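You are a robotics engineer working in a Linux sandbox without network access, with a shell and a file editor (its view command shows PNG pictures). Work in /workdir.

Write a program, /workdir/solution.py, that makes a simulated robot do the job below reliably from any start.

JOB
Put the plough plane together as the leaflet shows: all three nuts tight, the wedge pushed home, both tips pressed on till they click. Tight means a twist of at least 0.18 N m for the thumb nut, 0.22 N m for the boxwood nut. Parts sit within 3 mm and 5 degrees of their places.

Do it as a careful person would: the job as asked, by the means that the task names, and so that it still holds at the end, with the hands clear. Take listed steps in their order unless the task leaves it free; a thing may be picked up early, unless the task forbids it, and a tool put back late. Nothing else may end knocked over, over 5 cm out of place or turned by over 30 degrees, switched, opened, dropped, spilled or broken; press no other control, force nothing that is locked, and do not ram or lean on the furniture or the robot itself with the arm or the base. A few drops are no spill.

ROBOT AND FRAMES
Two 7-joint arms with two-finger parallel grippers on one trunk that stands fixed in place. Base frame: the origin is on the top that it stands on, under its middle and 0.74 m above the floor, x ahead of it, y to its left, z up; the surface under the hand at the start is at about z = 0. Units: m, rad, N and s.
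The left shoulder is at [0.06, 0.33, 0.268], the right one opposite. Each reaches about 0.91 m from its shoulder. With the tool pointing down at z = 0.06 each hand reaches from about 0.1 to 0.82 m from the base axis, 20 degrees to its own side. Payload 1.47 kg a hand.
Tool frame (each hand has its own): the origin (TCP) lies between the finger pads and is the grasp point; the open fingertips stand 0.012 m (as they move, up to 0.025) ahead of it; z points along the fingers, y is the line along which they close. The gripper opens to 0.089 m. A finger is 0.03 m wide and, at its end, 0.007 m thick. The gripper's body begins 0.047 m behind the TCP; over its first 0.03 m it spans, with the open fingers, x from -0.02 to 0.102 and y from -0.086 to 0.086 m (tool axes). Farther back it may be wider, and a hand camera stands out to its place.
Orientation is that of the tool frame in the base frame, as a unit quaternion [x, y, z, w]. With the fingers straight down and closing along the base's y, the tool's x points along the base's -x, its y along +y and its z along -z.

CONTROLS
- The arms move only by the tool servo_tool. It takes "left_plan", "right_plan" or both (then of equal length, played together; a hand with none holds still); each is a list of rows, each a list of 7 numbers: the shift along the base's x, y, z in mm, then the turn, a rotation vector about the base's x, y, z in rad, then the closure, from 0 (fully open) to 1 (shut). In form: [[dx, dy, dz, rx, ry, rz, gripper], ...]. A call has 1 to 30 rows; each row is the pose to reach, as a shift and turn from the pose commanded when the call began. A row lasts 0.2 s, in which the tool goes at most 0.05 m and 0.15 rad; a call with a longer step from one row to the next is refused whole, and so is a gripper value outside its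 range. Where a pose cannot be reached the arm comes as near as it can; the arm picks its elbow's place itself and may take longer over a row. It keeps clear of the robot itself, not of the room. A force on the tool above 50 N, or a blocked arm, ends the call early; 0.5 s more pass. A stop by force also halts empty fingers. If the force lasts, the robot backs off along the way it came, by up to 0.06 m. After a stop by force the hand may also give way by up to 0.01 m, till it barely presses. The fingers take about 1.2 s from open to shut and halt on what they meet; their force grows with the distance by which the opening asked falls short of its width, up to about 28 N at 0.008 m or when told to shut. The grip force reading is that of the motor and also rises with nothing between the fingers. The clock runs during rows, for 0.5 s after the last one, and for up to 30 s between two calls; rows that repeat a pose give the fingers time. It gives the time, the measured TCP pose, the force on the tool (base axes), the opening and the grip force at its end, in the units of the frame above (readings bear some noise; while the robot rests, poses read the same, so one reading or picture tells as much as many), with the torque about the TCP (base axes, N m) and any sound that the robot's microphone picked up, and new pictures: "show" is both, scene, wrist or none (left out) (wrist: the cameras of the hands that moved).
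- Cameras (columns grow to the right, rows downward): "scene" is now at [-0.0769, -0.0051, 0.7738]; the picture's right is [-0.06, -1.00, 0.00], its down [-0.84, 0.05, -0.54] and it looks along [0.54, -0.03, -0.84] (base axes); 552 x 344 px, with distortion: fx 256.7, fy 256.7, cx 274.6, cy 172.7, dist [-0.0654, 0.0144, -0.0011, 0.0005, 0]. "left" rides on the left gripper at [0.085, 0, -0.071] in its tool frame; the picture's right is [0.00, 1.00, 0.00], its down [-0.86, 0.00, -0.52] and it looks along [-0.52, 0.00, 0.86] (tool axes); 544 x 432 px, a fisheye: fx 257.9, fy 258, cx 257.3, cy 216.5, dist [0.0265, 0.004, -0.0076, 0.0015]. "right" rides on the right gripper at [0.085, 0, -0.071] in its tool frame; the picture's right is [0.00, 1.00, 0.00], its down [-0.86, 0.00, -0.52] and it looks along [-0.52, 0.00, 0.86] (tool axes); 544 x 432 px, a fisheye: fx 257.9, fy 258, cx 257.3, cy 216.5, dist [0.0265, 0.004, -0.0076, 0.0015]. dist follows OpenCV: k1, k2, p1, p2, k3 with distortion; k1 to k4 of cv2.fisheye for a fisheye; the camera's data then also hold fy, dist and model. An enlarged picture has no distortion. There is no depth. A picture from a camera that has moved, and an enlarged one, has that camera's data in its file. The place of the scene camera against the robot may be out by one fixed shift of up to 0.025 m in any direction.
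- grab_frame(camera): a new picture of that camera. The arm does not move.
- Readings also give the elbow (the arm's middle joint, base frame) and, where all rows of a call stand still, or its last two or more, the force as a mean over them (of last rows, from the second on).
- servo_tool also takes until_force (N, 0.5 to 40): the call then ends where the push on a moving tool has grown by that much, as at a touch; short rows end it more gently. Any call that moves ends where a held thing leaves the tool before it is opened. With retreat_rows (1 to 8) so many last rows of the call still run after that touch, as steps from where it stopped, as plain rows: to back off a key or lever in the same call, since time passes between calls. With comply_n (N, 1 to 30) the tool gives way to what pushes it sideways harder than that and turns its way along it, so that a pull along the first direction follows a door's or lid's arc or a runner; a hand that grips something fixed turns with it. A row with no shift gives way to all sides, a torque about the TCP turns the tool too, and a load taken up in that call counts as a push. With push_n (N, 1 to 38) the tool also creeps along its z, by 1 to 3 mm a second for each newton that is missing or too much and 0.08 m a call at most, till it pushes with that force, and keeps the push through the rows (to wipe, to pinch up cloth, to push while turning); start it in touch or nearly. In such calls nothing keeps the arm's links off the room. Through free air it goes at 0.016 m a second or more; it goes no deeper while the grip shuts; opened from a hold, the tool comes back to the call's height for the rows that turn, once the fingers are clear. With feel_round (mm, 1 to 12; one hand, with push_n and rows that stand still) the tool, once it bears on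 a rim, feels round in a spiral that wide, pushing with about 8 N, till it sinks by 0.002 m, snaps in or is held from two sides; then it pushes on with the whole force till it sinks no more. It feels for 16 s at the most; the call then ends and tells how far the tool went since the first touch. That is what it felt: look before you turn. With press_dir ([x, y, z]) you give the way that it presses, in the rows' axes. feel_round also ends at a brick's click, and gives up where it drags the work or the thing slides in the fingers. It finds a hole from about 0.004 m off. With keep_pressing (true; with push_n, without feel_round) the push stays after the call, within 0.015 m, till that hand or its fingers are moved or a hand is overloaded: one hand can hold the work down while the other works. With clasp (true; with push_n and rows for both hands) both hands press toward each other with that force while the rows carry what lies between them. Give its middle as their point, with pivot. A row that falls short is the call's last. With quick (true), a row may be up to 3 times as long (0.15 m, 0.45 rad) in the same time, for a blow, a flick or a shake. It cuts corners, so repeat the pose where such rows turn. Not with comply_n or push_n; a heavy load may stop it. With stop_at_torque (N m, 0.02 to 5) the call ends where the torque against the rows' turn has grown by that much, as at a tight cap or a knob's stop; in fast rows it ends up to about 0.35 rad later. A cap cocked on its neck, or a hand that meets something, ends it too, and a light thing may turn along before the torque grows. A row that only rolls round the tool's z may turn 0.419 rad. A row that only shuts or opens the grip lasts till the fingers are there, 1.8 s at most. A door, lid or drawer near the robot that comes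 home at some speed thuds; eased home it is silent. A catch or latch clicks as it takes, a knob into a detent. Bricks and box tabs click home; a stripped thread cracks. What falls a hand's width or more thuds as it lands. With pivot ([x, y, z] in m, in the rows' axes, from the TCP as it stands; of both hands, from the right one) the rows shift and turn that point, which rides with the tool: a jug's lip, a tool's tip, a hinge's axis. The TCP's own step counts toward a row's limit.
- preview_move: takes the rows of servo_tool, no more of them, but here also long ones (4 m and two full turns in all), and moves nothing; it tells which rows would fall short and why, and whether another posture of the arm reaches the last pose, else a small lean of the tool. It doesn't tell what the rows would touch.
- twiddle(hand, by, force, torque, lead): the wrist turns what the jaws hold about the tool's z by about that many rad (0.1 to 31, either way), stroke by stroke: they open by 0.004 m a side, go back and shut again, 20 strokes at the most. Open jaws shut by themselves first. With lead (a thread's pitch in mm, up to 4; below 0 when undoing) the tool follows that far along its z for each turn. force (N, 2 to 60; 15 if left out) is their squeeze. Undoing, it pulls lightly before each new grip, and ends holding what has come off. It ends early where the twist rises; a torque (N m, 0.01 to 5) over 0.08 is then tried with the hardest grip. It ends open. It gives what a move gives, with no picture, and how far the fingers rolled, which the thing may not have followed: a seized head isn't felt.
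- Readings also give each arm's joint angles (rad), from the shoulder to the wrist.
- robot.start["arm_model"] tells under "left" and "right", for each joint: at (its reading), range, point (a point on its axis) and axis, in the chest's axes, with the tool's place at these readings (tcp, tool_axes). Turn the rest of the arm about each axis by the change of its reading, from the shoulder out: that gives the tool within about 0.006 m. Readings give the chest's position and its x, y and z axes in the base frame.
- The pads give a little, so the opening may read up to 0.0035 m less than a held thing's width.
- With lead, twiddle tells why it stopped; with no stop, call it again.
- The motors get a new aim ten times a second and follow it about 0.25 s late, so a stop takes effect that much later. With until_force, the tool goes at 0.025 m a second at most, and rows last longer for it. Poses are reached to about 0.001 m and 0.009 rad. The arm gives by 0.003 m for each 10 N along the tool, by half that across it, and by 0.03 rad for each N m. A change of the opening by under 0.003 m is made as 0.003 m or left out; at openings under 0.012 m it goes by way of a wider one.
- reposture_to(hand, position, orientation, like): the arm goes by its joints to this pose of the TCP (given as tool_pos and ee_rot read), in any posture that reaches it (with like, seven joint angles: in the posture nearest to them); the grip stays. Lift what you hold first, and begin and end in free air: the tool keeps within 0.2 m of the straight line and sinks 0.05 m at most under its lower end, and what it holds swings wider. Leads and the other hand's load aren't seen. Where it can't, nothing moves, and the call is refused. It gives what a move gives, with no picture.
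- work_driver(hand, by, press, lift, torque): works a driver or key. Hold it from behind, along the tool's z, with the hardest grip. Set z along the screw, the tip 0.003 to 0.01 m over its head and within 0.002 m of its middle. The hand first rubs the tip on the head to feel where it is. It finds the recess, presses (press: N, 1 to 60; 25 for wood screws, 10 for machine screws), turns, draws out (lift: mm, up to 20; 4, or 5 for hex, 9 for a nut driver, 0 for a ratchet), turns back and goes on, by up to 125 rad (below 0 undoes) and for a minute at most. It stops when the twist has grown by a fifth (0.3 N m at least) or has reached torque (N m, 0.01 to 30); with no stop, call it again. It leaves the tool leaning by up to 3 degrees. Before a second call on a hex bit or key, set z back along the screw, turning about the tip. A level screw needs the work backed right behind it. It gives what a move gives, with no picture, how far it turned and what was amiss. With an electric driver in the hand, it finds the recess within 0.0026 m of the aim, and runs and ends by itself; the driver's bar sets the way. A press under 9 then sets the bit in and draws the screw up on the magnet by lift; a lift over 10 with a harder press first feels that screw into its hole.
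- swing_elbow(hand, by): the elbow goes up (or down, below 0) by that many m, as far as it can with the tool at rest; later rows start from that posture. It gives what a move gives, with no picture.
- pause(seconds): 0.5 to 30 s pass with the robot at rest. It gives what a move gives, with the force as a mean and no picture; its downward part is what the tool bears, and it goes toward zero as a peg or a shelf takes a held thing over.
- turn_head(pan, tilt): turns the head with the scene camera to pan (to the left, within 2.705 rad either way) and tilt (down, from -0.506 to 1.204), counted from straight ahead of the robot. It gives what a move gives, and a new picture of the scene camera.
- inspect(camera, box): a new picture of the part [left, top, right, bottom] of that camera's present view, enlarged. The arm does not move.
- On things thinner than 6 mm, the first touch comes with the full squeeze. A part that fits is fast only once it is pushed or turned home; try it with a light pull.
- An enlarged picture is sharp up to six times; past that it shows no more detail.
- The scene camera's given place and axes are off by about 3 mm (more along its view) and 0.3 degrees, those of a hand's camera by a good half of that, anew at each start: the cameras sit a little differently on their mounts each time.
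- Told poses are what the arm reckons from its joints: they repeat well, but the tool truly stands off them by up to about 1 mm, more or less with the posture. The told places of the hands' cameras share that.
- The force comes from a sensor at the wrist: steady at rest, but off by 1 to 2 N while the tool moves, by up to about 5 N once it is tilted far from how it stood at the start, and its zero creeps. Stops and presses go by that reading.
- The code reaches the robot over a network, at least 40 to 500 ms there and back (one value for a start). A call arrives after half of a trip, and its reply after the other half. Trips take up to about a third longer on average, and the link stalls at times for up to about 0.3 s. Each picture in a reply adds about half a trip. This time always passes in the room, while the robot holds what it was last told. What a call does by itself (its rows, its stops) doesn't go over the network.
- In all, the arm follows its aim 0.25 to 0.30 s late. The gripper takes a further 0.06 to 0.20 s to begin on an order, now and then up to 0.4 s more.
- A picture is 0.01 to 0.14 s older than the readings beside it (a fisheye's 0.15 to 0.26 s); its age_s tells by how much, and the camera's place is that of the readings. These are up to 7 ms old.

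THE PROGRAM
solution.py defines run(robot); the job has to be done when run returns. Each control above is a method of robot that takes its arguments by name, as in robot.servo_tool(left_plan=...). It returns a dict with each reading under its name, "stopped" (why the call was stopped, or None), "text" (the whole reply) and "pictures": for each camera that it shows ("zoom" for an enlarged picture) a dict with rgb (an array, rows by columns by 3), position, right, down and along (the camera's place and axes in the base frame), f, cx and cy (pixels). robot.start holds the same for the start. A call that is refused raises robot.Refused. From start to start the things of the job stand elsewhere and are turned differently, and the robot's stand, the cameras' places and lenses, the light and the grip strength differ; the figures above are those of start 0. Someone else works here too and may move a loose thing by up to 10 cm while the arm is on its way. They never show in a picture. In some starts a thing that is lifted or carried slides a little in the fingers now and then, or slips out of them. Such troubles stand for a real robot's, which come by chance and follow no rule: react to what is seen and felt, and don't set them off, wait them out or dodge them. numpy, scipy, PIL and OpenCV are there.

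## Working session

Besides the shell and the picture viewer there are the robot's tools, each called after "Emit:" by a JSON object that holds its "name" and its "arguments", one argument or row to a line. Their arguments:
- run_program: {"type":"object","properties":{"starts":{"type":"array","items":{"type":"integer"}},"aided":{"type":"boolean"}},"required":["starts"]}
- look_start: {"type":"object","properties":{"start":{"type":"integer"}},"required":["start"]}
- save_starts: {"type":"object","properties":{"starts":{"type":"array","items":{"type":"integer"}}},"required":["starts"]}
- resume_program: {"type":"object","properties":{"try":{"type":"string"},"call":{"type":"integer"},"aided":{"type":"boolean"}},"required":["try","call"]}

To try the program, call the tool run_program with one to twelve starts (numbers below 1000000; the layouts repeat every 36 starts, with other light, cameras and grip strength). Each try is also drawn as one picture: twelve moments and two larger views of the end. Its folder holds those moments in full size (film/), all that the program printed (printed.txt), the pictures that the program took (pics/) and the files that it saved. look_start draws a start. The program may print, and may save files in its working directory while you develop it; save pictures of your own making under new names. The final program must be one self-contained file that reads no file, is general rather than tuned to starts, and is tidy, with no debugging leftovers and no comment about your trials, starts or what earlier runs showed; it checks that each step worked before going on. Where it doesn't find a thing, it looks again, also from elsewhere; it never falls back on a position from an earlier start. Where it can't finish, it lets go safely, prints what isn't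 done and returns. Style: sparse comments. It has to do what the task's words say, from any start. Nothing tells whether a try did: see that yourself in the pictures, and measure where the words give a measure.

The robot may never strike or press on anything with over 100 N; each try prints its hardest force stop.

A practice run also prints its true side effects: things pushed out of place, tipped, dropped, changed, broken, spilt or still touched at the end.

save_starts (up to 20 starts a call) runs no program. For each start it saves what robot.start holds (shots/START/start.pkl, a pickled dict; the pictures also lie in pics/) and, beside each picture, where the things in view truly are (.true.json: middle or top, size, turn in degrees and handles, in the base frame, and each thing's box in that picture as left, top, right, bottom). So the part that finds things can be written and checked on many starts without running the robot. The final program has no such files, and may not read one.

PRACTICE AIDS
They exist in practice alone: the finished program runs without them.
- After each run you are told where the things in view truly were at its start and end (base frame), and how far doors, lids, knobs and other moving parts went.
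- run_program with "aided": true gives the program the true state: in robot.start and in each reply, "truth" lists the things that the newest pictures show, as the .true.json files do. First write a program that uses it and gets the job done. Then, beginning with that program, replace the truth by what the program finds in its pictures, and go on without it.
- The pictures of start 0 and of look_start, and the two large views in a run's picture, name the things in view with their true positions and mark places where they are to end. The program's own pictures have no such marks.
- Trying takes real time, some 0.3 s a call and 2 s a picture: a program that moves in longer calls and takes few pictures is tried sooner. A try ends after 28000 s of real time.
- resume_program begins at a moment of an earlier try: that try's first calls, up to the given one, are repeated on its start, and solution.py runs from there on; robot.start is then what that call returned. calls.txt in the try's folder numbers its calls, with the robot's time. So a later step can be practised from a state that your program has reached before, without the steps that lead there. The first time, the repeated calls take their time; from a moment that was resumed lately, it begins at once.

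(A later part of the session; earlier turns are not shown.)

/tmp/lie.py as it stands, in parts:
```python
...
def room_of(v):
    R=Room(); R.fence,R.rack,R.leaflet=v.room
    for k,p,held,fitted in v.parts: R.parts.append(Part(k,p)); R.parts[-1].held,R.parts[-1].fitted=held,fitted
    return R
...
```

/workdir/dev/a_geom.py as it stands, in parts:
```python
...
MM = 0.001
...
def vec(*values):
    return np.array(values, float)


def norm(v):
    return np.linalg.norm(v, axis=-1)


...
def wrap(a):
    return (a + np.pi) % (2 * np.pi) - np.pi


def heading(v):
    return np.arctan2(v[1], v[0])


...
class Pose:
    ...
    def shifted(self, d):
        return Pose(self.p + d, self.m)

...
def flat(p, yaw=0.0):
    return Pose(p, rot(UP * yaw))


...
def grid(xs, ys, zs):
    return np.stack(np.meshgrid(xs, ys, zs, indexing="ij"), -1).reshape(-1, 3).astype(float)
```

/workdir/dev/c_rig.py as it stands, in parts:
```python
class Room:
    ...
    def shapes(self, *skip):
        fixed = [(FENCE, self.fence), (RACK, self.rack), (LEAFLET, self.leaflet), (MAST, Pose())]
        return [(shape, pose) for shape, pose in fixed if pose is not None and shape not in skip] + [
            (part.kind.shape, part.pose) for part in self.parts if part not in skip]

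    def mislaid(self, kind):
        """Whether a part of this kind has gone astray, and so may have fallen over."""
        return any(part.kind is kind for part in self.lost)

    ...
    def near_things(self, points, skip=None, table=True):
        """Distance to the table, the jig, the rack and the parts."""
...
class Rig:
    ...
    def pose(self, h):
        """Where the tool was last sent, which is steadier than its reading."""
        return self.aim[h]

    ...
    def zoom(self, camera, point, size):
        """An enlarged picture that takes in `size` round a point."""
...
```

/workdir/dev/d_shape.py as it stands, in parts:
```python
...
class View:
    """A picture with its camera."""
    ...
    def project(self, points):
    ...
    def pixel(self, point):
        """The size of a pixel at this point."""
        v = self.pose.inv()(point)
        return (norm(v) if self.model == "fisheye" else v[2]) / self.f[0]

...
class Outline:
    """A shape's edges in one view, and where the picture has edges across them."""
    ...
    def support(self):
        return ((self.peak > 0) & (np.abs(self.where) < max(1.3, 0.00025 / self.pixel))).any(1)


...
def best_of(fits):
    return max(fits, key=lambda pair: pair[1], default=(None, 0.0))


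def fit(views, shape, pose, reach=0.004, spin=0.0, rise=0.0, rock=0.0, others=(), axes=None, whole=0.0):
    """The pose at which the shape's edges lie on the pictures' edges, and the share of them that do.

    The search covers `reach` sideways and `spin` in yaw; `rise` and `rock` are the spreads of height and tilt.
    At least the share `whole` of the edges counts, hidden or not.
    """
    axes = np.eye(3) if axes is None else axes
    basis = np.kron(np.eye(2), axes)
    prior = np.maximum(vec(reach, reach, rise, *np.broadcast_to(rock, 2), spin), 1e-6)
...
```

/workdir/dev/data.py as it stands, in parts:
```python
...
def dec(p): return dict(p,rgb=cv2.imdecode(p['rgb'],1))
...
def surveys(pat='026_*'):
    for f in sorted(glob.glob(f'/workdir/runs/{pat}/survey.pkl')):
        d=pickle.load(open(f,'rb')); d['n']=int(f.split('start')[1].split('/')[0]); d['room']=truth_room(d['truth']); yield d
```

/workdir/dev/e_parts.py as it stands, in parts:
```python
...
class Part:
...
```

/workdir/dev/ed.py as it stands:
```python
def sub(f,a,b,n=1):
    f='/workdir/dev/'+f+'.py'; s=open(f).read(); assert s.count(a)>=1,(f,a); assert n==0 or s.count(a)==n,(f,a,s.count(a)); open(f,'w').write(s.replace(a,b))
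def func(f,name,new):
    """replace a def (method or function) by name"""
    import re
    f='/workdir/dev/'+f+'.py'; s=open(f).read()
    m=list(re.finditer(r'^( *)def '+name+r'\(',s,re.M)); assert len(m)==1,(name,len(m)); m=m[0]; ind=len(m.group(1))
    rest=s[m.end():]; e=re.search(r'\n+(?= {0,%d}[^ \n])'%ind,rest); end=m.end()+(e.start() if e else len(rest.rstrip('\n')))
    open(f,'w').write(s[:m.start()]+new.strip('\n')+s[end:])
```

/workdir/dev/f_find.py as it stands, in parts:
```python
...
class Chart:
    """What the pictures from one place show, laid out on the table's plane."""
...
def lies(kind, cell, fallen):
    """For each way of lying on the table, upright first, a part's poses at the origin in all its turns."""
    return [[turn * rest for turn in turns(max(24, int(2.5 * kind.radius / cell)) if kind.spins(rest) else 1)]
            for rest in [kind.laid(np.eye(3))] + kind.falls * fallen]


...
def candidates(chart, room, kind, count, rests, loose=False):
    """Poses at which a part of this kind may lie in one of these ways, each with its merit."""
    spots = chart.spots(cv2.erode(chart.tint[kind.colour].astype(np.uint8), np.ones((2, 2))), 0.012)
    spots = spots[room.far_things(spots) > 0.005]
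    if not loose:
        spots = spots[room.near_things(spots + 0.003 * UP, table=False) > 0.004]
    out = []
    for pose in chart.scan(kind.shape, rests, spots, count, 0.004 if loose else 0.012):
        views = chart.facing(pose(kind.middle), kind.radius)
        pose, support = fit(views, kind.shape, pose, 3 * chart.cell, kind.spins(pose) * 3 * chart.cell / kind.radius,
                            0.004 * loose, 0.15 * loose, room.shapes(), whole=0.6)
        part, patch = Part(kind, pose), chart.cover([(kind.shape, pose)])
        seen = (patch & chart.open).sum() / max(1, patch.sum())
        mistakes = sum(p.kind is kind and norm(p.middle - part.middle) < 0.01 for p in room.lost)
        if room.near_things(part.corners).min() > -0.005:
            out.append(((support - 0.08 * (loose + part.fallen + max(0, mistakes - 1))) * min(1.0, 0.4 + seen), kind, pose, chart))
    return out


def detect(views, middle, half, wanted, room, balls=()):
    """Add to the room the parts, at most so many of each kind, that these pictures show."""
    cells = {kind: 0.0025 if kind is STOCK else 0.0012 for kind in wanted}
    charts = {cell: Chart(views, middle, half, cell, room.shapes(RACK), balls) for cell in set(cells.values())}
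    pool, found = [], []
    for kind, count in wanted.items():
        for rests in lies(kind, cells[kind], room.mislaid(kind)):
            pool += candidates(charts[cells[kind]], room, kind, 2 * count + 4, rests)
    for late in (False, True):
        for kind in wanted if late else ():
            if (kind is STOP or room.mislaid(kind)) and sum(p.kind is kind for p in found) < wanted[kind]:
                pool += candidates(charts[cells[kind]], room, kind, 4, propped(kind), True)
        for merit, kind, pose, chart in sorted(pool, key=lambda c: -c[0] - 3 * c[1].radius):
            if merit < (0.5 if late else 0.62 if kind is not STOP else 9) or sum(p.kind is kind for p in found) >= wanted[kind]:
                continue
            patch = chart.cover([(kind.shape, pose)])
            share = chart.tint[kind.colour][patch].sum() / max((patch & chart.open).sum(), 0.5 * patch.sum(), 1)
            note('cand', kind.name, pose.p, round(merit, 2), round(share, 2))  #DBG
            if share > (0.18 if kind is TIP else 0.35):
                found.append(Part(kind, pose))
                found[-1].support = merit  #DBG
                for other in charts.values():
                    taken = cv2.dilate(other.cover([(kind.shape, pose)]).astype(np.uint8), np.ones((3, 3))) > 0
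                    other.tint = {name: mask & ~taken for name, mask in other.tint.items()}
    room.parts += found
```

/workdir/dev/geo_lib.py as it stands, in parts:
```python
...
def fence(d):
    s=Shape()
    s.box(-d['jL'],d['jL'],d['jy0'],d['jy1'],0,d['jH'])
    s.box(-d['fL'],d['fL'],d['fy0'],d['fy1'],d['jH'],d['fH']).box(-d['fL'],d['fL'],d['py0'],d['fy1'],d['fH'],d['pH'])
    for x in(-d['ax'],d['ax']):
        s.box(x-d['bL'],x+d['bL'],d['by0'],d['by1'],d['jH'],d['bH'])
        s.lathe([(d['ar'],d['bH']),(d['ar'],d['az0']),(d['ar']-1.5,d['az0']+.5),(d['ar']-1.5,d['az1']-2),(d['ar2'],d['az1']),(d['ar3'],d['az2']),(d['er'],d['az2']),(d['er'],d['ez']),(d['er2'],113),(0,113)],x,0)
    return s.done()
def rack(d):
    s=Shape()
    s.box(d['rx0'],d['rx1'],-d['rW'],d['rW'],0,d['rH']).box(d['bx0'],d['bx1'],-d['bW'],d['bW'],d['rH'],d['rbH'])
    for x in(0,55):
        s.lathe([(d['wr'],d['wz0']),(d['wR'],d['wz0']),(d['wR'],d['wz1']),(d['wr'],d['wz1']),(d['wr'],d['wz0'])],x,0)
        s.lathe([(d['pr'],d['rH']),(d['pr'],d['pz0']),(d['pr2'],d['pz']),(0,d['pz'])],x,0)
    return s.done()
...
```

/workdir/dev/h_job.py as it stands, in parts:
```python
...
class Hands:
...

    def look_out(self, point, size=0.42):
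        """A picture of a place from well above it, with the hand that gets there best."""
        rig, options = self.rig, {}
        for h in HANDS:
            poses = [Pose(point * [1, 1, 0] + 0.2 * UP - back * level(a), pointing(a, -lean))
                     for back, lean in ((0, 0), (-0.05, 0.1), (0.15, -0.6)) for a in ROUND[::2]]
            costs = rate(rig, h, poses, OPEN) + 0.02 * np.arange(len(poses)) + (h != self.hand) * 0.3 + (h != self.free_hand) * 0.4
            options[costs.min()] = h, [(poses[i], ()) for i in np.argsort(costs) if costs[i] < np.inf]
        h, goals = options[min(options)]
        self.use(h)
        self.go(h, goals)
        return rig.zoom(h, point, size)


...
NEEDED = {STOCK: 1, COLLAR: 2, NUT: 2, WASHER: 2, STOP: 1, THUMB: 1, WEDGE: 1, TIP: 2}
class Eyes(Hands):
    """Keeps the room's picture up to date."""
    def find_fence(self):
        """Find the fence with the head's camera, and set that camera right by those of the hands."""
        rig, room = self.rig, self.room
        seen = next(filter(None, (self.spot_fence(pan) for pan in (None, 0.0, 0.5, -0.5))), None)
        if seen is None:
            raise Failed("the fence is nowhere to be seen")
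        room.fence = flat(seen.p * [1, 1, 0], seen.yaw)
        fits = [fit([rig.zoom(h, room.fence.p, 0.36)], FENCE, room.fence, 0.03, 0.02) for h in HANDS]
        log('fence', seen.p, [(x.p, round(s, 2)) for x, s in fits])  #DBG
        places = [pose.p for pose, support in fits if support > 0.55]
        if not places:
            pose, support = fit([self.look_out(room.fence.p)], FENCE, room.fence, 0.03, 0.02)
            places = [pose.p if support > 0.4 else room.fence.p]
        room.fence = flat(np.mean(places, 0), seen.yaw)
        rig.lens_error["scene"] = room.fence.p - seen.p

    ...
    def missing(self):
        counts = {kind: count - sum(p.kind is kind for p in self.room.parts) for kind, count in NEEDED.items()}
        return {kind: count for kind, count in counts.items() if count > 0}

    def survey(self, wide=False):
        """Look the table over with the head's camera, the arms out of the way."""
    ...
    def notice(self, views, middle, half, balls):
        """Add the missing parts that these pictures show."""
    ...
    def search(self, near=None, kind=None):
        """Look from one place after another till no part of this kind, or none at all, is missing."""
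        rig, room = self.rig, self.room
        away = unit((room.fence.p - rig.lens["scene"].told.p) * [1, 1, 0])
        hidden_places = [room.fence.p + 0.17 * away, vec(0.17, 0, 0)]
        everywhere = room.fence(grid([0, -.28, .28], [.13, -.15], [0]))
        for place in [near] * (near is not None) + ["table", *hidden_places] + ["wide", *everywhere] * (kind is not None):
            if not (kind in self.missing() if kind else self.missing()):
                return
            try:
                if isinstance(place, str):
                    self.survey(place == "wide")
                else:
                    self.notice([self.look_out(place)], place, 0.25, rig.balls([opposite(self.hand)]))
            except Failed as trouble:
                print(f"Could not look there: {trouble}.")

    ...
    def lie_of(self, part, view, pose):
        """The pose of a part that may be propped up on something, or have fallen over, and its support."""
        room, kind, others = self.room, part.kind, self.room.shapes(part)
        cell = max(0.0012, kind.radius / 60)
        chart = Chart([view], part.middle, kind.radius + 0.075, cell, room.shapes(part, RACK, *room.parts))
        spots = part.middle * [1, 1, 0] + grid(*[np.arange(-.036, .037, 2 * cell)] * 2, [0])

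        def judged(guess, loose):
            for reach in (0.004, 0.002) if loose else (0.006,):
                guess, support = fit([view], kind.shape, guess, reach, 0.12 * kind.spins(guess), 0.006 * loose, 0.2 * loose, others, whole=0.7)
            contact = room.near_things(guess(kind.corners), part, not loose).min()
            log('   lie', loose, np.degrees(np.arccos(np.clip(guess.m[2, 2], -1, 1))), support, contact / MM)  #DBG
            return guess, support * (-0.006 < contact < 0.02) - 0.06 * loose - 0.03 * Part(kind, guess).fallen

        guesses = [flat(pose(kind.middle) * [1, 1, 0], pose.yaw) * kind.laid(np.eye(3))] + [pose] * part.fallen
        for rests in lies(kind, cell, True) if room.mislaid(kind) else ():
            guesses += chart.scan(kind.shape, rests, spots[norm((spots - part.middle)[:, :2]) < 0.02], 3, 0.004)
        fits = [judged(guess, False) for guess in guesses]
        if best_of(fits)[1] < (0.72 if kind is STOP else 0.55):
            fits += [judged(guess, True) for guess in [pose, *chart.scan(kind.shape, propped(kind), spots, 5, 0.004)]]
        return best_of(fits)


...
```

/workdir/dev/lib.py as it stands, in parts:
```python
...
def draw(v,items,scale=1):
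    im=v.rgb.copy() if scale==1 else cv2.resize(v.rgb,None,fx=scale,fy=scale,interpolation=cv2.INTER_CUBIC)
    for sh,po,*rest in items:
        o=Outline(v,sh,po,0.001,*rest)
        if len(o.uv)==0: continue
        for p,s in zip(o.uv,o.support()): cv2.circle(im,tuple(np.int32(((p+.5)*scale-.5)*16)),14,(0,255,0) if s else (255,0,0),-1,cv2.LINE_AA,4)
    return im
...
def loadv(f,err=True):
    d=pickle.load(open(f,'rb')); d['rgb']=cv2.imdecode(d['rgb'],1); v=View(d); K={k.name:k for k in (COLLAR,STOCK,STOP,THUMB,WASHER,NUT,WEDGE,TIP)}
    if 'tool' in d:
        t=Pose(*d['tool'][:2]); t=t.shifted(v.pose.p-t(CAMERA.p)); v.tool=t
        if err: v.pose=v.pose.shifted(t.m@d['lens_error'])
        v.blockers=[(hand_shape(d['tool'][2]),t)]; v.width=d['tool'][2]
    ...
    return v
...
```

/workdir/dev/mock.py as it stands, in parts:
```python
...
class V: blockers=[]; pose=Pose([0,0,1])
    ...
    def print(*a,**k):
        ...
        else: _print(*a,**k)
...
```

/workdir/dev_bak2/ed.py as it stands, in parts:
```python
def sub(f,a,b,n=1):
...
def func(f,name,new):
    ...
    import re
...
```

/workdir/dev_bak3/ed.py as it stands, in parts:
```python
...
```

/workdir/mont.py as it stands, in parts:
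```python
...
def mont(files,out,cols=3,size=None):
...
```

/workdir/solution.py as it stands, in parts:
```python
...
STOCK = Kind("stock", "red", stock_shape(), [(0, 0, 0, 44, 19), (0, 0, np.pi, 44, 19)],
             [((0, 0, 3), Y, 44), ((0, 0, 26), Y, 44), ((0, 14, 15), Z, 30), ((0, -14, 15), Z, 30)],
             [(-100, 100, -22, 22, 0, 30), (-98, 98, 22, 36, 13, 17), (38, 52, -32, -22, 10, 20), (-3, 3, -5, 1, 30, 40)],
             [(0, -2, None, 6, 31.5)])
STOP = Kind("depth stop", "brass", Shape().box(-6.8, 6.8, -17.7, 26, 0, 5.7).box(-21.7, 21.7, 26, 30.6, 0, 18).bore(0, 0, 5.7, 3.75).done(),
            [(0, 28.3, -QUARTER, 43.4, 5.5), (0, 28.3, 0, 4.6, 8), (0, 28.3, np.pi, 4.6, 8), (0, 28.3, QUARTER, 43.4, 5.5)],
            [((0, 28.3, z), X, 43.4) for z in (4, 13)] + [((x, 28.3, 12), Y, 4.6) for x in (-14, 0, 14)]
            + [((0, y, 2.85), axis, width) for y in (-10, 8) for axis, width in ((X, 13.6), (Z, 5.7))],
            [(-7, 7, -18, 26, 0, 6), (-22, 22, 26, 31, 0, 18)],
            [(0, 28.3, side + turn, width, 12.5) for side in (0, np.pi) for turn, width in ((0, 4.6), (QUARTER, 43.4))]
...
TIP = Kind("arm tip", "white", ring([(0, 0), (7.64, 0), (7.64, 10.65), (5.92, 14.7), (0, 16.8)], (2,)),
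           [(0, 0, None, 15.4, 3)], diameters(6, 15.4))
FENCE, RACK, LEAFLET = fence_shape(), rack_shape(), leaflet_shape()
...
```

```bash
cd /workdir && cat dev/data.py && ls runs/*/survey.pkl | wc -l && cat > dev/reg.py <<'EOF'
"""replay the saved surveys: python3 dev/reg.py [-l all kinds mislaid] [-v] [-0|-1 half] [starts]"""
PIECES=('a_geom','b_arm','d_shape','e_parts','c_rig','f_find','g_plan','h_job')
exec(open('/workdir/dev/lib.py').read()); exec(open('/workdir/dev/data.py').read())
class Rb: pass
only=[int(x) for x in sys.argv[1:] if x[0]!='-']
if '-v' in sys.argv: note=print
IM=[]
for i,d in enumerate(surveys()):
    if only and d['n'] not in only or '-%d'%(1-i%2) in sys.argv: continue
    r=d['room']; tag,cam,st,pics=d['sets'][-1]; rb=Rb(); rb.start={**d['start'],**st}; job=Eyes(rb); t=time.time()
    V=[View(dec(p)) for p in pics]
    po,s=fit(V,FENCE,r.fence,0.03,0.02,rise=0.01)
    for v in V: v.pose=v.pose.shifted(r.fence.p-po.p)
    R=job.room; R.fence=r.fence; job.park=lambda h:None; it=iter(V*3); job.rig.zoom=lambda *a:next(it)
    if '-l' in sys.argv: R.lost=[Part(k,Pose([9,9,9])) for k in NEEDED]
    job.survey()
    row=[f"leaf {norm(R.leaflet.p-r.leaflet.p)/MM if R.leaflet else -1:.0f} rack {norm(R.rack.p-r.rack.p)/MM if R.rack else -1:.0f}"]
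    for p in R.parts:
        q=min((q for q in r.parts if q.kind is p.kind),key=lambda q:norm(q.middle-p.middle),default=None)
        if q is None: continue
        e=norm(q.middle-p.middle)/MM; a=0 if p.kind.round else np.degrees(wrap(p.pose.yaw-q.pose.yaw)); bad=e>8 or abs(a)>10 or p.fallen
        if bad or p.pose.tilt>.02 or getattr(p,'support',1)<.68: row.append(f"{p.kind.name.split()[-1]} {getattr(p,'support',0):.2f} e{e:.0f}"+(f" a{a:.0f}" if abs(a)>2 else '')+(f" t{np.degrees(np.arccos(p.pose.m[2,2])):.0f}" if p.pose.tilt>.02 or p.fallen else '')+' !!!'*bool(bad))
    print(d['n'],len(V),'; '.join(row),'MISSING',[k.name for k in job.missing()],f'{time.time()-t:.0f}s',flush=True)
EOF
(python3 dev/reg.py -0 > /tmp/a.txt 2>&1 & python3 dev/reg.py -1 > /tmp/b.txt 2>&1; wait; cat /tmp/a.txt /tmp/b.txt)
```

```text
exec(open('/workdir/dev/truth.py').read())
class R0:
    def __init__(s): s.parts=[]; s.fence=s.rack=s.leaflet=None
def dec(p): return dict(p,rgb=cv2.imdecode(p['rgb'],1))
def truth_room(T):
    seen={}
    for t in T: seen[(t['name'],tuple(t['centre']))]=t
    r=R0(); from_truth(r,list(seen.values())); r.T=list(seen.values()); return r
def surveys(pat='026_*'):
    for f in sorted(glob.glob(f'/workdir/runs/{pat}/survey.pkl')):
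        d=pickle.load(open(f,'rb')); d['n']=int(f.split('start')[1].split('/')[0]); d['room']=truth_room(d['truth']); yield d
12
37 6 leaf 10 rack 1; stop 0.75 e1 t20 MISSING ['boxwood nut'] 28s
44 6 leaf 3 rack 1; stop 0.73 e5 t24 MISSING [] 33s
46 6 leaf 2 rack 1; stop 0.65 e3 a3 t25 MISSING ['boxwood nut'] 27s
53 6 leaf 9 rack 2; stop 0.75 e4 t4 MISSING [] 27s
60 6 leaf 8 rack 1 MISSING [] 32s
71 6 leaf 4 rack 1; stop 0.69 e5 a2 t27; nut 0.53 e1 MISSING [] 31s
38 6 leaf 1 rack 0; nut 0.66 e2; tip 0.67 e0 MISSING [] 34s
45 6 leaf 9 rack 1 MISSING [] 26s
49 6 leaf 2 rack 1 MISSING [] 30s
57 6 leaf 5 rack 0 MISSING ['arm tip'] 29s
65 6 leaf 10 rack 0; collar 0.66 e0; stop 0.84 e14 !!! MISSING [] 30s
72 6 leaf 7 rack 2; tip 0.58 e1 MISSING [] 25s
```

```bash
cd /workdir && cat > /tmp/e7.py <<'EOF'
exec(open('/workdir/dev/ed.py').read())
sub('f_find','''    cells = {kind: 0.0025 if kind is STOCK else 0.0012 for kind in wanted}
''','''    cells = {kind: {STOCK: 0.0025, TIP: 0.0007 if room.mislaid(TIP) else 0.0012}.get(kind, 0.0012) for kind in wanted}
''')
sub('f_find','''            out.append(((support - 0.08 * (loose + part.fallen + max(0, mistakes - 1))) * min(1.0, 0.4 + seen), kind, pose, chart))
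''','''            doubts = loose * (1 + (kind is not STOP)) + part.fallen + max(0, mistakes - 1)
            out.append(((support - 0.08 * doubts) * min(1.0, 0.4 + seen), kind, pose, chart))
''')
sub('h_job','cell = max(0.0012, kind.radius / 60)','cell = {STOCK: 0.0017, TIP: 0.0007}.get(kind, 0.0012)')
EOF
python3 /tmp/e7.py; grep -n "=====\|=== now\|^look\|noticed\|FAILED\|TRUTH new" runs/039_start30/log.txt | sed -n '/stop/,$p' | cut -c1-220 | tail -50
```

```text
265:look spacer collar [1.31 2.12 0.00] -0.0 0.72 tilt 0.0 [space truth-seen [ 1.29 -1.15 -0.00] tilt 0]
269:    TRUTH new spacer collar [260.00 123.00   6.00] yaw -174.0 tilt 0
273:=========== upsetting depth stop
274:=== now 0.0 [0.59 0.19 0.00]
278:look depth stop [-0.54  0.27 -0.00] 0.34 0.91 tilt 0.0 [depth truth-seen [-0.89 -0.10 -0.00] tilt 0]
281:    TRUTH new depth stop [589.00 -86.00  48.00] yaw -172.0 tilt 89
283:    TRUTH new depth stop [590.00 -86.00  22.00] yaw -170.0 tilt 89
285:    TRUTH new depth stop [587.00 -81.00  15.00] yaw -77.0 tilt 90
292:noticed brass washer [694.31 -36.38  17.00] 0.00; brass washer [749.55 -36.54  17.00] 0.00; stock [ 294.60 -119.18    0.00] 0.85; wedge [123.30 -40.82   0.00] 0.88; spacer collar [257.97 123.71  -0.00] 0.92; boxwood 
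293:=== now 25.15 [ 0.69 -0.03  0.01]
302:look depth stop [-0.48  9.62 -8.73] -0.01 0.74 tilt 0.0 [depth truth-seen [-55.85  96.46   6.00] tilt 90]
309:FAILED the depth stop was not caught by the fingers ['take:1589', 'lose:1521']
311:noticed brass washer [693.82 -34.02  17.00] 0.00; brass washer [748.96 -34.03  17.00] 0.00; stock [ 294.60 -119.18    0.00] 0.85; wedge [123.30 -40.82   0.00] 0.88; spacer collar [257.97 123.71  -0.00] 0.92; boxwood 
312:=== now 34.07 [ 0.80 -0.03  0.01]
321:look depth stop [-3.39  6.28 18.74] 94.55 0.79 tilt 89.05 [depth truth-seen [-52.49  12.74 202.38] tilt 90]
330:look depth stop [-5.68 -2.54  2.51] 177.41 0.77 tilt 91.02 [depth truth-seen [  50.16   13.26 -214.76] tilt 90]
338:look depth stop [  6.19   3.16 -20.99] -72.58 0.84 tilt 89.14 [depth truth-seen [ 14.31  45.73 203.15] tilt 90]
347:look depth stop [10.23 -7.31 -9.87] 162.45 0.73 tilt 0.0 [depth truth-seen [-222.21  -53.83    6.00] tilt 90]
348:FAILED the depth stop cannot be made out ['take:1582']
349:=== now 0.0 [ 0.81 -0.03 -0.00]
350:FAILED no hand can get at the depth stop ['take:1568']
351:=========== righting depth stop
352:=== now 0.0 [ 0.81 -0.03 -0.00]
353:FAILED no hand can get at the depth stop ['take:1568']
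354:=== now 0.0 [ 0.81 -0.03 -0.00]
355:FAILED no hand can get at the depth stop ['take:1568']
356:=== now 0.0 [ 0.81 -0.03 -0.00]
357:FAILED no hand can get at the depth stop ['take:1568']
358:=== now 0.0 [ 0.81 -0.03 -0.00]
359:FAILED no hand can get at the depth stop ['take:1568']
360:=== now 0.0 [ 0.81 -0.03 -0.00]
361:FAILED no hand can get at the depth stop ['take:1568']
362:=========== upsetting stock
363:=== now 0.0 [ 0.29 -0.12  0.00]
366:look stock [ 0.98  3.41 -0.00] -0.25 0.91 tilt 0.0 [stock truth-seen [-1.25 -1.47  0.00] tilt 0]
370:    TRUTH new plough stock [289.00 -58.00  20.00] yaw 88.0 tilt 0
376:noticed brass washer [693.82 -34.02  17.00] 0.00; brass washer [748.44 -33.79  17.00] 0.00; wedge [123.30 -40.82   0.00] 0.88; spacer collar [257.97 123.71  -0.00] 0.92; boxwood nut [491.80 213.35   0.00] 0.80; boxwo
377:=== now 0.0 [ 0.29 -0.06 -0.00]
386:look stock [-0.08 -0.45  0.00] -0.11 0.89 tilt 0.0 [stock truth-seen [-1.54 -1.18 -0.00] tilt 0]
395:noticed brass washer [693.82 -34.02  17.00] 0.00; brass washer [748.44 -33.79  17.00] 0.00; wedge [123.30 -40.82   0.00] 0.88; spacer collar [257.97 123.71  -0.00] 0.92; boxwood nut [491.80 213.35   0.00] 0.80; boxwo
396:=== now 0.0 [ 0.29 -0.06 -0.00]
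405:look stock [-0.32 -0.08  0.00] -0.12 0.9 tilt 0.0 [stock truth-seen [-0.91 -1.64 -0.00] tilt 0]
414:noticed brass washer [693.82 -34.02  17.00] 0.00; brass washer [748.44 -33.79  17.00] 0.00; wedge [123.30 -40.82   0.00] 0.88; spacer collar [257.97 123.71  -0.00] 0.92; boxwood nut [491.80 213.35   0.00] 0.80; boxwo
415:=== now 0.0 [ 0.29 -0.06 -0.00]
424:look stock [-0.38 -0.36 -0.00] -0.16 0.9 tilt 0.0 [stock truth-seen [-1.78 -1.41  0.00] tilt 0]
433:noticed brass washer [693.82 -34.02  17.00] 0.00; brass washer [748.44 -33.79  17.00] 0.00; wedge [123.30 -40.82   0.00] 0.88; spacer collar [257.97 123.71  -0.00] 0.92; boxwood nut [491.80 213.35   0.00] 0.80; boxwo
434:=========== righting stock
435:=== now 0.0 [ 0.29 -0.06 -0.00]
444:look stock [-0.32 -0.42  0.00] -0.13 0.9 tilt 0.0 [stock truth-seen [-1.59 -1.58 -0.00] tilt 0]
448:    TRUTH new plough stock [287.00 -27.00  20.00] yaw 88.0 tilt 0
```

```bash
cd /workdir && sed -n 283,312p runs/039_start30/log.txt | cut -c1-160; cat > /tmp/t13.py <<'EOF'
import sys; sys.argv=['x']
exec(open('/tmp/lie.py').read().split("ALL=")[0])
note=print
IM=[]
for n in (164,172):
    f=f'runs/039_start30/v{n}.pkl'
    if not os.path.exists(f): continue
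    v=loadv(f); R=room_of(v); R.lost=[Part(STOP,Pose([9,9,9]))]; R.parts=[p for p in R.parts if p.kind is not STOP]
    n0=len(R.parts); t=time.time(); detect([v],vec(.59,-.086,0),.25,{STOP:1},R); print(time.time()-t,[(p.pose.p,p.pose.m[2]) for p in R.parts[n0:]])
    IM.append(draw(v,[(STOP.shape,p.pose) for p in R.parts[n0:]]))
print([x.m[2] for x in STOP.falls])
mont(IM,'/tmp/m.jpg',2)
EOF
python3 /tmp/t13.py; ls runs/039_start30/v1[67]*
```

```text
    TRUTH new depth stop [590.00 -86.00  22.00] yaw -170.0 tilt 89
  #157 t329.9 r580 servo left_plan=7 until_force=4 p[0.5709,-0.1112,0.0428] F[0.0,-0.8,0.5] T[0.01,0.08,0.1] w0.0048 g26.8
    TRUTH new depth stop [587.00 -81.00  15.00] yaw -77.0 tilt 90
  #158 t331.1 r582 servo left_plan=1 p[0.5696,-0.111,0.0427] F[0.1,-0.5,0.7] T[0.01,0.1,0.09] w0.0307 g0.3
  #159 t333.0 r584 servo left_plan=6 p[0.5285,-0.1194,0.042] F[0.5,-0.4,0.4] T[0.01,0.07,0.04] w0.0307 g0.1
  #160 t334.1 r585 servo left_plan=2 p[0.5024,-0.1242,0.0787] F[0.3,-0.5,0.3] T[0.02,0.05,0.07] w0.0307 g0.0
  #161 t336.8 r590 servo left_plan=1 p[0.5022,-0.1237,0.098] F[0.0,-0.5,0.7] T[0.01,0.07,0.05] w0.0307 g0.1
  #162 t340.3 r594 repos like=[0.0,-0.424,0.0,1.844,0.0,1.722,0.0] p[0.39,0.3301,0.4383] F[0.0,-0.4,0.2] T[0.06,0.0,-0.01] w0.0307 g0.1
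  #163 t344.0 r599 servo right_plan=15 p[0.59,-0.0861,0.1993] F[-0.3,-0.2,0.0] T[0.04,-0.05,0.01] w0.0454 g0.1
noticed brass washer [694.31 -36.38  17.00] 0.00; brass washer [749.55 -36.54  17.00] 0.00; stock [ 294.60 -119.18    0.00] 0.85; wedge [123.30 -40.82   0.00] 0
=== now 25.15 [ 0.69 -0.03  0.01]
  #165 t353.2 r617 servo right_plan=11 p[0.6642,-0.0289,0.0927] F[-0.5,-0.3,-0.1] T[0.04,-0.06,0.01] w0.0454 g0.0
  #166 t354.7 r618 servo right_plan=1 p[0.6643,-0.0288,0.0932] F[-0.2,-0.5,0.0] T[0.07,-0.02,0.01] w0.0125 g0.0
   lie upright 0.0 0.69
   lie upright 0.0 0.54
   lie upright 0.0 0.74
   lie overturned 90.35 0.52
   lie overturned 90.28 0.57
   lie overturned 95.73 0.14
look depth stop [-0.48  9.62 -8.73] -0.01 0.74 tilt 0.0 [depth truth-seen [-55.85  96.46   6.00] tilt 90]
  #168 t361.3 r631 servo right_plan=14 p[0.6692,-0.0264,0.0785] F[-0.4,-0.3,0.0] T[0.04,-0.07,0.02] w0.0125 g0.1
  #169 t362.8 r633 servo right_plan=1 p[0.6691,-0.0262,0.0785] F[-0.4,-0.5,0.1] T[0.08,-0.06,0.01] w0.0515 g0.1
  #170 t365.4 r637 servo right_plan=7 until_force=6 p[0.6686,-0.026,0.0333] F[-0.9,0.0,0.1] T[-0.01,-0.13,-0.01] w0.0515 g0.0
  #171 t367.2 r641 servo right_plan=1 p[0.6656,-0.0236,0.0332] F[-5.6,1.2,0.6] T[0.05,-0.01,0.0] w0.0 g22.3
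  #172 t369.2 r644 servo right_plan=1 p[0.666,-0.024,0.0331] F[-0.5,-0.3,0.1] T[0.05,-0.08,0.01] w0.0509 g0.0
  #173 t370.2 r645 servo right_plan=2 p[0.6683,-0.0268,0.0789] F[-0.3,-0.3,-0.4] T[0.04,-0.04,0.01] w0.0509 g0.0
FAILED the depth stop was not caught by the fingers ['take:1589', 'lose:1521']
  #174 t372.7 r648 servo right_plan=6 p[0.6844,-0.0259,0.2013] F[-0.5,-0.5,0.3] T[0.07,-0.07,0.02] w0.0509 g0.0
noticed brass washer [693.82 -34.02  17.00] 0.00; brass washer [748.96 -34.03  17.00] 0.00; stock [ 294.60 -119.18    0.00] 0.85; wedge [123.30 -40.82   0.00] 0
=== now 34.07 [ 0.80 -0.03  0.01]
cand depth stop [ 0.69 -0.03  0.01] 0.55 0.54
19.145562410354614 [(array([ 0.69, -0.03,  0.01]), array([0.4 , 0.01, 0.92]))]
[array([-0.  ,  0.27, -0.96]), array([ 0., -1.,  0.]), array([-0.95,  0.32,  0.  ]), array([0.95, 0.32, 0.  ])]
runs/039_start30/v164.pkl
runs/039_start30/v167.pkl
runs/039_start30/v175.pkl
runs/039_start30/v178.pkl
```

View /tmp/m.jpg

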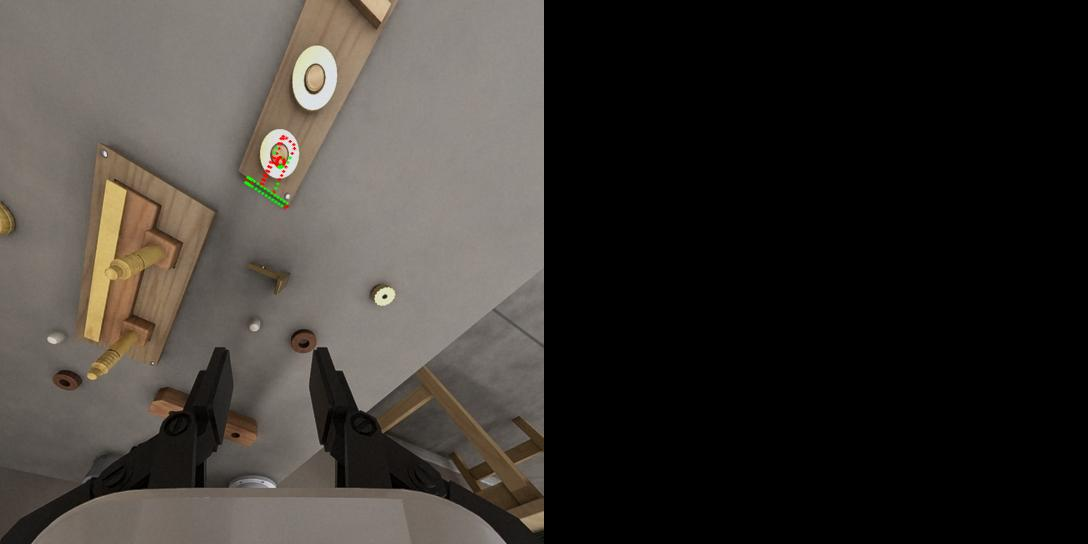

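```bash
cd /workdir && cat > /tmp/t13.py <<'EOF'
import sys; sys.argv=['x']
exec(open('/tmp/lie.py').read().split("ALL=")[0])
IM=[]
f=f'runs/039_start30/v164.pkl'
v=loadv(f); R=room_of(v); R.lost=[Part(STOP,Pose([9,9,9]))]; R.parts=[p for p in R.parts if p.kind is not STOP]
c=vec(.587,-.081,.015); print('pixel',v.pixel(c))
chart=Chart([v],vec(.59,-.086,0),.25,.0012,R.shapes(RACK))
for rests in lies(STOP,.0012,True):
    chart.scores=[]
    C=candidates(chart,R,STOP,6,rests)
    print(rests[0].m[2],np.array(chart.scores),[(round(m,2),int(norm(p(STOP.middle)-c)/MM)) for m,k,p,ch in C])
    b=best_of(fit([v],STOP.shape,r.shifted(c*[1,1,0]),.008,.1,whole=.6) for r in rests); print('   direct',b[1],(b[0](STOP.middle)-c)/MM)
    u=np.int32(v.project(c)*4); IM.append(draw(v,[(STOP.shape,b[0])],4)[u[1]-150:u[1]+150,u[0]-150:u[0]+150])
IM.append(np.repeat(chart.tint['brass'][...,None],3,2).astype(np.uint8)*255)
mont(IM,'/tmp/m.jpg',3,400)
EOF
python3 /tmp/t13.py
```

```text
pixel 0.0012216474154261156
[0. 0. 1.] [0.31 0.23 0.23 0.21 0.2  0.2 ] [(np.float64(0.37), 6), (np.float64(0.29), 9), (np.float64(0.29), 20), (np.float64(0.39), 129), (np.float64(0.28), 21), (np.float64(0.19), 11)]
   direct 0.39090909090909093 [ 1.39  2.22 -6.  ]
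[-0.    0.27 -0.96] [0.31 0.24 0.23 0.21 0.2  0.18] [(np.float64(0.21), 15), (np.float64(0.2), 12), (np.float64(0.14), 19), (np.float64(0.16), 22), (np.float64(0.17), 22)]
   direct 0.32407407407407407 [  3.26  -0.18 -11.63]
[ 0. -1.  0.] [0.32 0.28 0.28 0.27 0.26 0.26] [(np.float64(0.29), 22), (np.float64(0.25), 12), (np.float64(0.27), 12), (np.float64(0.23), 198), (np.float64(0.24), 21)]
   direct 0.39823008849557523 [4.76 6.33 9.15]
[-0.95  0.32  0.  ] [0.41 0.33 0.33 0.32 0.32 0.31] [(np.float64(0.46), 1), (np.float64(0.4), 130), (np.float64(0.42), 143), (np.float64(0.38), 156)]
   direct 0.5794392523364486 [-0.12  1.88 -0.77]
[0.95 0.32 0.  ] [0.35 0.34 0.34 0.34 0.32 0.31] [(np.float64(0.27), 284), (np.float64(0.43), 3), (np.float64(0.36), 11), (np.float64(0.39), 188)]
   direct 0.5192307692307693 [ 2.52  2.16 -0.76]
```

```bash
cd /workdir && cat > /tmp/e8.py <<'EOF'
exec(open('/workdir/dev/ed.py').read())
sub('h_job','''    def look_out(self, point, size=0.42):
        """A picture of a place from well above it, with the hand that gets there best."""''','''    def look_out(self, point):
        """Pictures of a place from well above it, with the hand that gets there best."""''')
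sub('h_job','''        return rig.zoom(h, point, size)
''','''        spots = flat(point, heading(rig.pose(h).m[:, 0]))(grid([-.09, .09], [-.1, .1], [0]))
        return [rig.zoom(h, spot, 0.23) for spot in spots]
''')
sub('h_job','fit([self.look_out(room.fence.p)], FENCE','fit(self.look_out(room.fence.p), FENCE')
sub('h_job','self.notice([self.look_out(place)], place','self.notice(self.look_out(place), place')
sub('d_shape','''def fit(views,''','''def borrowed(views, shape, pose, others):
    """The share of a shape's edges in these pictures that run along edges of other things, and so prove nothing."""
    shared = []
    for view in views:
        own = Outline(view, shape, pose, 0.001, others)
        along = np.zeros(len(own.uv), bool)
        for thing, place in others:
            key = id(thing), place.p.tobytes()
            if key not in view.cache:
                view.cache[key] = Outline(view, thing, place, 0.001)
            other = view.cache[key]
            d = own.uv[:, None] - other.uv
            near = (np.abs((d * other.normal).sum(2)) < max(1.5, 0.0008 / own.pixel)) & (norm(d) < 4)
            along |= (near & (np.abs(own.normal @ other.normal.T) > 0.97)).any(1)
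        shared += list(along & own.support())
    return np.mean(shared or 0)


def fit(views,''')
sub('f_find','''            out.append(((support - 0.08 * doubts)''','''            support -= 0.7 * borrowed(views, kind.shape, pose, room.shapes())
            out.append(((support - 0.08 * doubts)''')
sub('h_job','''            contact = room.near_things(guess(kind.corners), part, not loose).min()
''','''            support -= 0.7 * borrowed([view], kind.shape, guess, others)
            contact = room.near_things(guess(kind.corners), part, not loose).min()
''')
EOF
python3 /tmp/e8.py; python3 /tmp/t13.py; (python3 /tmp/lie.py -a -s runs/039_start30 runs/031_start137 > /tmp/a.txt &  python3 /tmp/lie.py -a -n -s runs/031_* runs/030_* runs/028_* > /tmp/b.txt; wait; cat /tmp/a.txt /tmp/b.txt)
```

```text
pixel 0.0012216474154261156
[0. 0. 1.] [0.31 0.23 0.23 0.21 0.2  0.2 ] [(np.float64(0.37), 6), (np.float64(0.29), 9), (np.float64(0.29), 20), (np.float64(0.35), 129), (np.float64(0.28), 21), (np.float64(0.19), 11)]
   direct 0.39090909090909093 [ 1.39  2.22 -6.  ]
[-0.    0.27 -0.96] [0.31 0.24 0.23 0.21 0.2  0.18] [(np.float64(0.21), 15), (np.float64(0.2), 12), (np.float64(0.14), 19), (np.float64(0.16), 22), (np.float64(0.17), 22)]
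   direct 0.32407407407407407 [  3.26  -0.18 -11.63]
[ 0. -1.  0.] [0.32 0.28 0.28 0.27 0.26 0.26] [(np.float64(0.29), 22), (np.float64(0.25), 12), (np.float64(0.27), 12), (np.float64(0.23), 198), (np.float64(0.24), 21)]
   direct 0.39823008849557523 [4.76 6.33 9.15]
[-0.95  0.32  0.  ] [0.41 0.33 0.33 0.32 0.32 0.31] [(np.float64(0.46), 1), (np.float64(0.4), 130), (np.float64(0.42), 143), (np.float64(0.38), 156)]
   direct 0.5794392523364486 [-0.12  1.88 -0.77]
[0.95 0.32 0.  ] [0.35 0.34 0.34 0.34 0.32 0.31] [(np.float64(0.27), 284), (np.float64(0.43), 3), (np.float64(0.36), 11), (np.float64(0.39), 188)]
   direct 0.5192307692307693 [ 2.52  2.16 -0.76]
039_start30/v153.pkl depth stop fit 0.91 lie 0.91 tilt 0 true 0 err 0.9 cpu 7.7 
039_start30/v167.pkl depth stop fit 0.48 lie 0.23 tilt 30 true 90 err 113.5 cpu 17.8 
039_start30/v178.pkl depth stop fit 0.61 lie 0.26 tilt 19 true 90 err 198.0 cpu 13.7 
039_start30/v181.pkl depth stop fit 0.48 lie 0.39 tilt 8 true 90 err 195.4 cpu 15.8 
039_start30/v183.pkl depth stop fit 0.16 lie 0.19 tilt 10 true 90 err 220.5 cpu 12.8 
039_start30/v186.pkl depth stop fit 0.44 lie 0.33 tilt 17 true 90 err 225.6 cpu 14.5 
031_start137/v020.pkl depth stop fit 0.23 lie 0.37 tilt 30 true 0 err 16.4 cpu 18.9 
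031_start137/v025.pkl depth stop fit 0.60 lie 0.71 tilt 0 true 0 err 14.1 cpu 20.8 BAD
031_start137/v028.pkl depth stop fit 0.30 lie 0.73 tilt 1 true 0 err 1.0 cpu 14.8 
031_start137/v031.pkl depth stop fit 0.66 lie 0.73 tilt 0 true 0 err 0.8 cpu 19.1 
031_start137/v034.pkl depth stop fit 0.40 lie 0.82 tilt 1 true 0 err 1.1 cpu 16.5 
031_start137/v081.pkl depth stop fit 0.00 lie 0.04 tilt 90 true 0 err 114.8 cpu 11.7 
031_start137/v085.pkl depth stop fit 0.77 lie 0.77 tilt 0 true 0 err 0.6 cpu 9.6 
031_start116/v067.pkl depth stop fit 0.36 lie 0.78 tilt 23 true 23 err 2.2 cpu 14.2 
031_start116/v069.pkl depth stop fit 0.93 lie 0.88 tilt 22 true 23 err 2.4 cpu 8.3 
031_start116/v079.pkl depth stop fit 0.85 lie 0.83 tilt 0 true 0 err 1.5 cpu 1.4 
031_start117/v057.pkl depth stop fit 0.55 lie 0.72 tilt 21 true 23 err 3.1 cpu 10.2 
031_start117/v065.pkl depth stop fit 0.90 lie 0.90 tilt 0 true 0 err 0.8 cpu 0.5 
031_start118/v039.pkl depth stop fit 0.64 lie 0.77 tilt 25 true 19 err 7.4 cpu 10.5 BAD
031_start118/v070.pkl depth stop fit 0.70 lie 0.60 tilt 25 true 20 err 3.0 cpu 9.8 
031_start118/v072.pkl depth stop fit 0.88 lie 0.57 tilt 20 true 20 err 1.6 cpu 8.4 
031_start118/v081.pkl depth stop fit 0.81 lie 0.81 tilt 0 true 0 err 0.9 cpu 1.3 
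031_start125/v076.pkl depth stop fit 0.39 lie 0.75 tilt 2 true 0 err 2.5 cpu 9.1 
031_start125/v079.pkl depth stop fit 0.80 lie 0.83 tilt 4 true 0 err 1.7 cpu 8.3 
031_start125/v088.pkl depth stop fit 0.92 lie 0.92 tilt 0 true 0 err 1.0 cpu 1.1 
031_start132/v064.pkl depth stop fit 0.96 lie 0.96 tilt 0 true 0 err 0.8 cpu 1.2 
031_start137/v020.pkl depth stop fit 0.23 lie 0.37 tilt 30 true 0 err 16.4 cpu 10.9 
031_start137/v025.pkl depth stop fit 0.60 lie 0.71 tilt 0 true 0 err 14.1 cpu 13.4 BAD
031_start137/v028.pkl depth stop fit 0.30 lie 0.73 tilt 1 true 0 err 1.0 cpu 9.3 
031_start137/v031.pkl depth stop fit 0.66 lie 0.73 tilt 0 true 0 err 0.8 cpu 10.5 
031_start137/v034.pkl depth stop fit 0.40 lie 0.82 tilt 1 true 0 err 1.1 cpu 14.5 
031_start137/v081.pkl depth stop fit 0.00 lie 0.04 tilt 17 true 0 err 151.7 cpu 9.9 
031_start137/v085.pkl depth stop fit 0.77 lie 0.77 tilt 0 true 0 err 0.6 cpu 1.0 
031_start143/v077.pkl depth stop fit 0.76 lie 0.77 tilt 29 true 28 err 1.0 cpu 10.0 
031_start143/v088.pkl depth stop fit 0.97 lie 0.97 tilt 0 true 0 err 1.6 cpu 1.1 
028_start101/v020.pkl depth stop fit 0.54 lie 0.78 tilt 1 true 0 err 2.0 cpu 10.7 
028_start101/v023.pkl depth stop fit 0.81 lie 0.68 tilt 1 true 0 err 1.8 cpu 11.4 
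028_start101/v301.pkl depth stop fit 0.76 lie 0.76 tilt 0 true 0 err 1.7 cpu 1.1 
028_start101/v309.pkl depth stop fit 0.81 lie 0.80 tilt 0 true 0 err 1.6 cpu 0.9 
028_start101/v317.pkl depth stop fit 0.81 lie 0.71 tilt 0 true 0 err 1.8 cpu 6.5 
028_start101/v325.pkl depth stop fit 0.78 lie 0.78 tilt 0 true 0 err 1.4 cpu 0.4 
028_start101/v333.pkl depth stop fit 0.82 lie 0.82 tilt 0 true 0 err 1.7 cpu 0.4 
028_start101/v341.pkl depth stop fit 0.77 lie 0.76 tilt 0 true 0 err 0.9 cpu 0.5 
028_start101/v349.pkl depth stop fit 0.75 lie 0.75 tilt 0 true 0 err 1.5 cpu 0.4 
028_start101/v357.pkl depth stop fit 0.81 lie 0.81 tilt 0 true 0 err 0.9 cpu 0.5 
028_start101/v365.pkl depth stop fit 0.78 lie 0.78 tilt 0 true 0 err 0.9 cpu 0.4 
028_start101/v373.pkl depth stop fit 0.79 lie 0.79 tilt 0 true 0 err 1.4 cpu 0.4 
028_start101/v381.pkl depth stop fit 0.82 lie 0.81 tilt 0 true 0 err 1.3 cpu 0.4 
028_start101/v389.pkl depth stop fit 0.75 lie 0.75 tilt 0 true 0 err 1.6 cpu 0.5 
028_start101/v397.pkl depth stop fit 0.84 lie 0.84 tilt 0 true 0 err 1.7 cpu 0.4 
028_start101/v405.pkl depth stop fit 0.78 lie 0.78 tilt 0 true 0 err 1.6 cpu 0.5 
```

```bash
cd /workdir && cat > /tmp/t14.py <<'EOF'
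import sys; sys.argv=['x']
exec(open('/tmp/lie.py').read().split("ALL=")[0])
IM=[]
for f in ('031_start137/v020','031_start137/v025','031_start137/v028','031_start118/v039','031_start118/v070','031_start118/v072'):
    f=f'runs/{f}.pkl'; v=loadv(f); R=room_of(v); part=[p for p in R.parts if p.kind is STOP][0]; T=[t for t in pickle.load(open(f,'rb'))['truth'] if 'stop' in t['name']]
    job=Eyes.__new__(Eyes); job.room=R
    pose,s0=fit([v],STOP.shape,part.pose,.011,.12,others=R.shapes(part))
    po,s=job.lie_of(part,v,pose); o=Outline(v,STOP.shape,po,.001,R.shapes(part))
    print(f,round(s,2),o.whole,len(o.uv),o.support().sum(),'borrowed',borrowed([v],STOP.shape,po,R.shapes(part)),po(STOP.middle)/MM,T)
    IM.append(draw(v,[(STOP.shape,po,R.shapes(part))]))
mont(IM,'/tmp/m.jpg',3,500)
EOF
python3 /tmp/t14.py
```

```text
runs/031_start137/v020.pkl 0.37 186 186 109 borrowed 0.22043010752688172 [441.8   41.03  14.9 ] [{'name': 'depth stop', 'centre': [0.436, 0.027, 0.021], 'size': [0.044, 0.048, 0.018], 'yaw': -7.0, 'tilt': 0, 'foot_top_z': [0.012, 0.03]}]
runs/031_start137/v025.pkl 0.71 338 223 168 borrowed 0.004484304932735426 [428.74  28.07   9.  ] [{'name': 'depth stop', 'centre': [0.436, 0.027, 0.021], 'size': [0.044, 0.048, 0.018], 'yaw': -7.0, 'tilt': 0, 'foot_top_z': [0.012, 0.03]}]
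runs/031_start137/v028.pkl 0.73 286 286 227 borrowed 0.01048951048951049 [436.32  26.98  21.91] [{'name': 'depth stop', 'centre': [0.436, 0.027, 0.021], 'size': [0.044, 0.048, 0.018], 'yaw': -7.0, 'tilt': 0, 'foot_top_z': [0.012, 0.03]}]
runs/031_start118/v039.pkl 0.77 327 315 264 borrowed 0.009523809523809525 [338.74  43.36  10.41] [{'name': 'depth stop', 'centre': [0.341, 0.041, 0.017], 'size': [0.044, 0.048, 0.018], 'yaw': -131.0, 'tilt': 19, 'foot_top_z': [0.0, 0.033]}]
runs/031_start118/v070.pkl 0.6 355 204 165 borrowed 0.0 [340.57  42.84  14.03] [{'name': 'depth stop', 'centre': [0.34, 0.043, 0.017], 'size': [0.044, 0.048, 0.018], 'yaw': -125.0, 'tilt': 20, 'foot_top_z': [0.0, 0.034]}]
runs/031_start118/v072.pkl 0.57 294 148 130 borrowed 0.0 [341.4   42.3   16.61] [{'name': 'depth stop', 'centre': [0.34, 0.043, 0.017], 'size': [0.044, 0.048, 0.018], 'yaw': -125.0, 'tilt': 20, 'foot_top_z': [0.0, 0.034]}]
```

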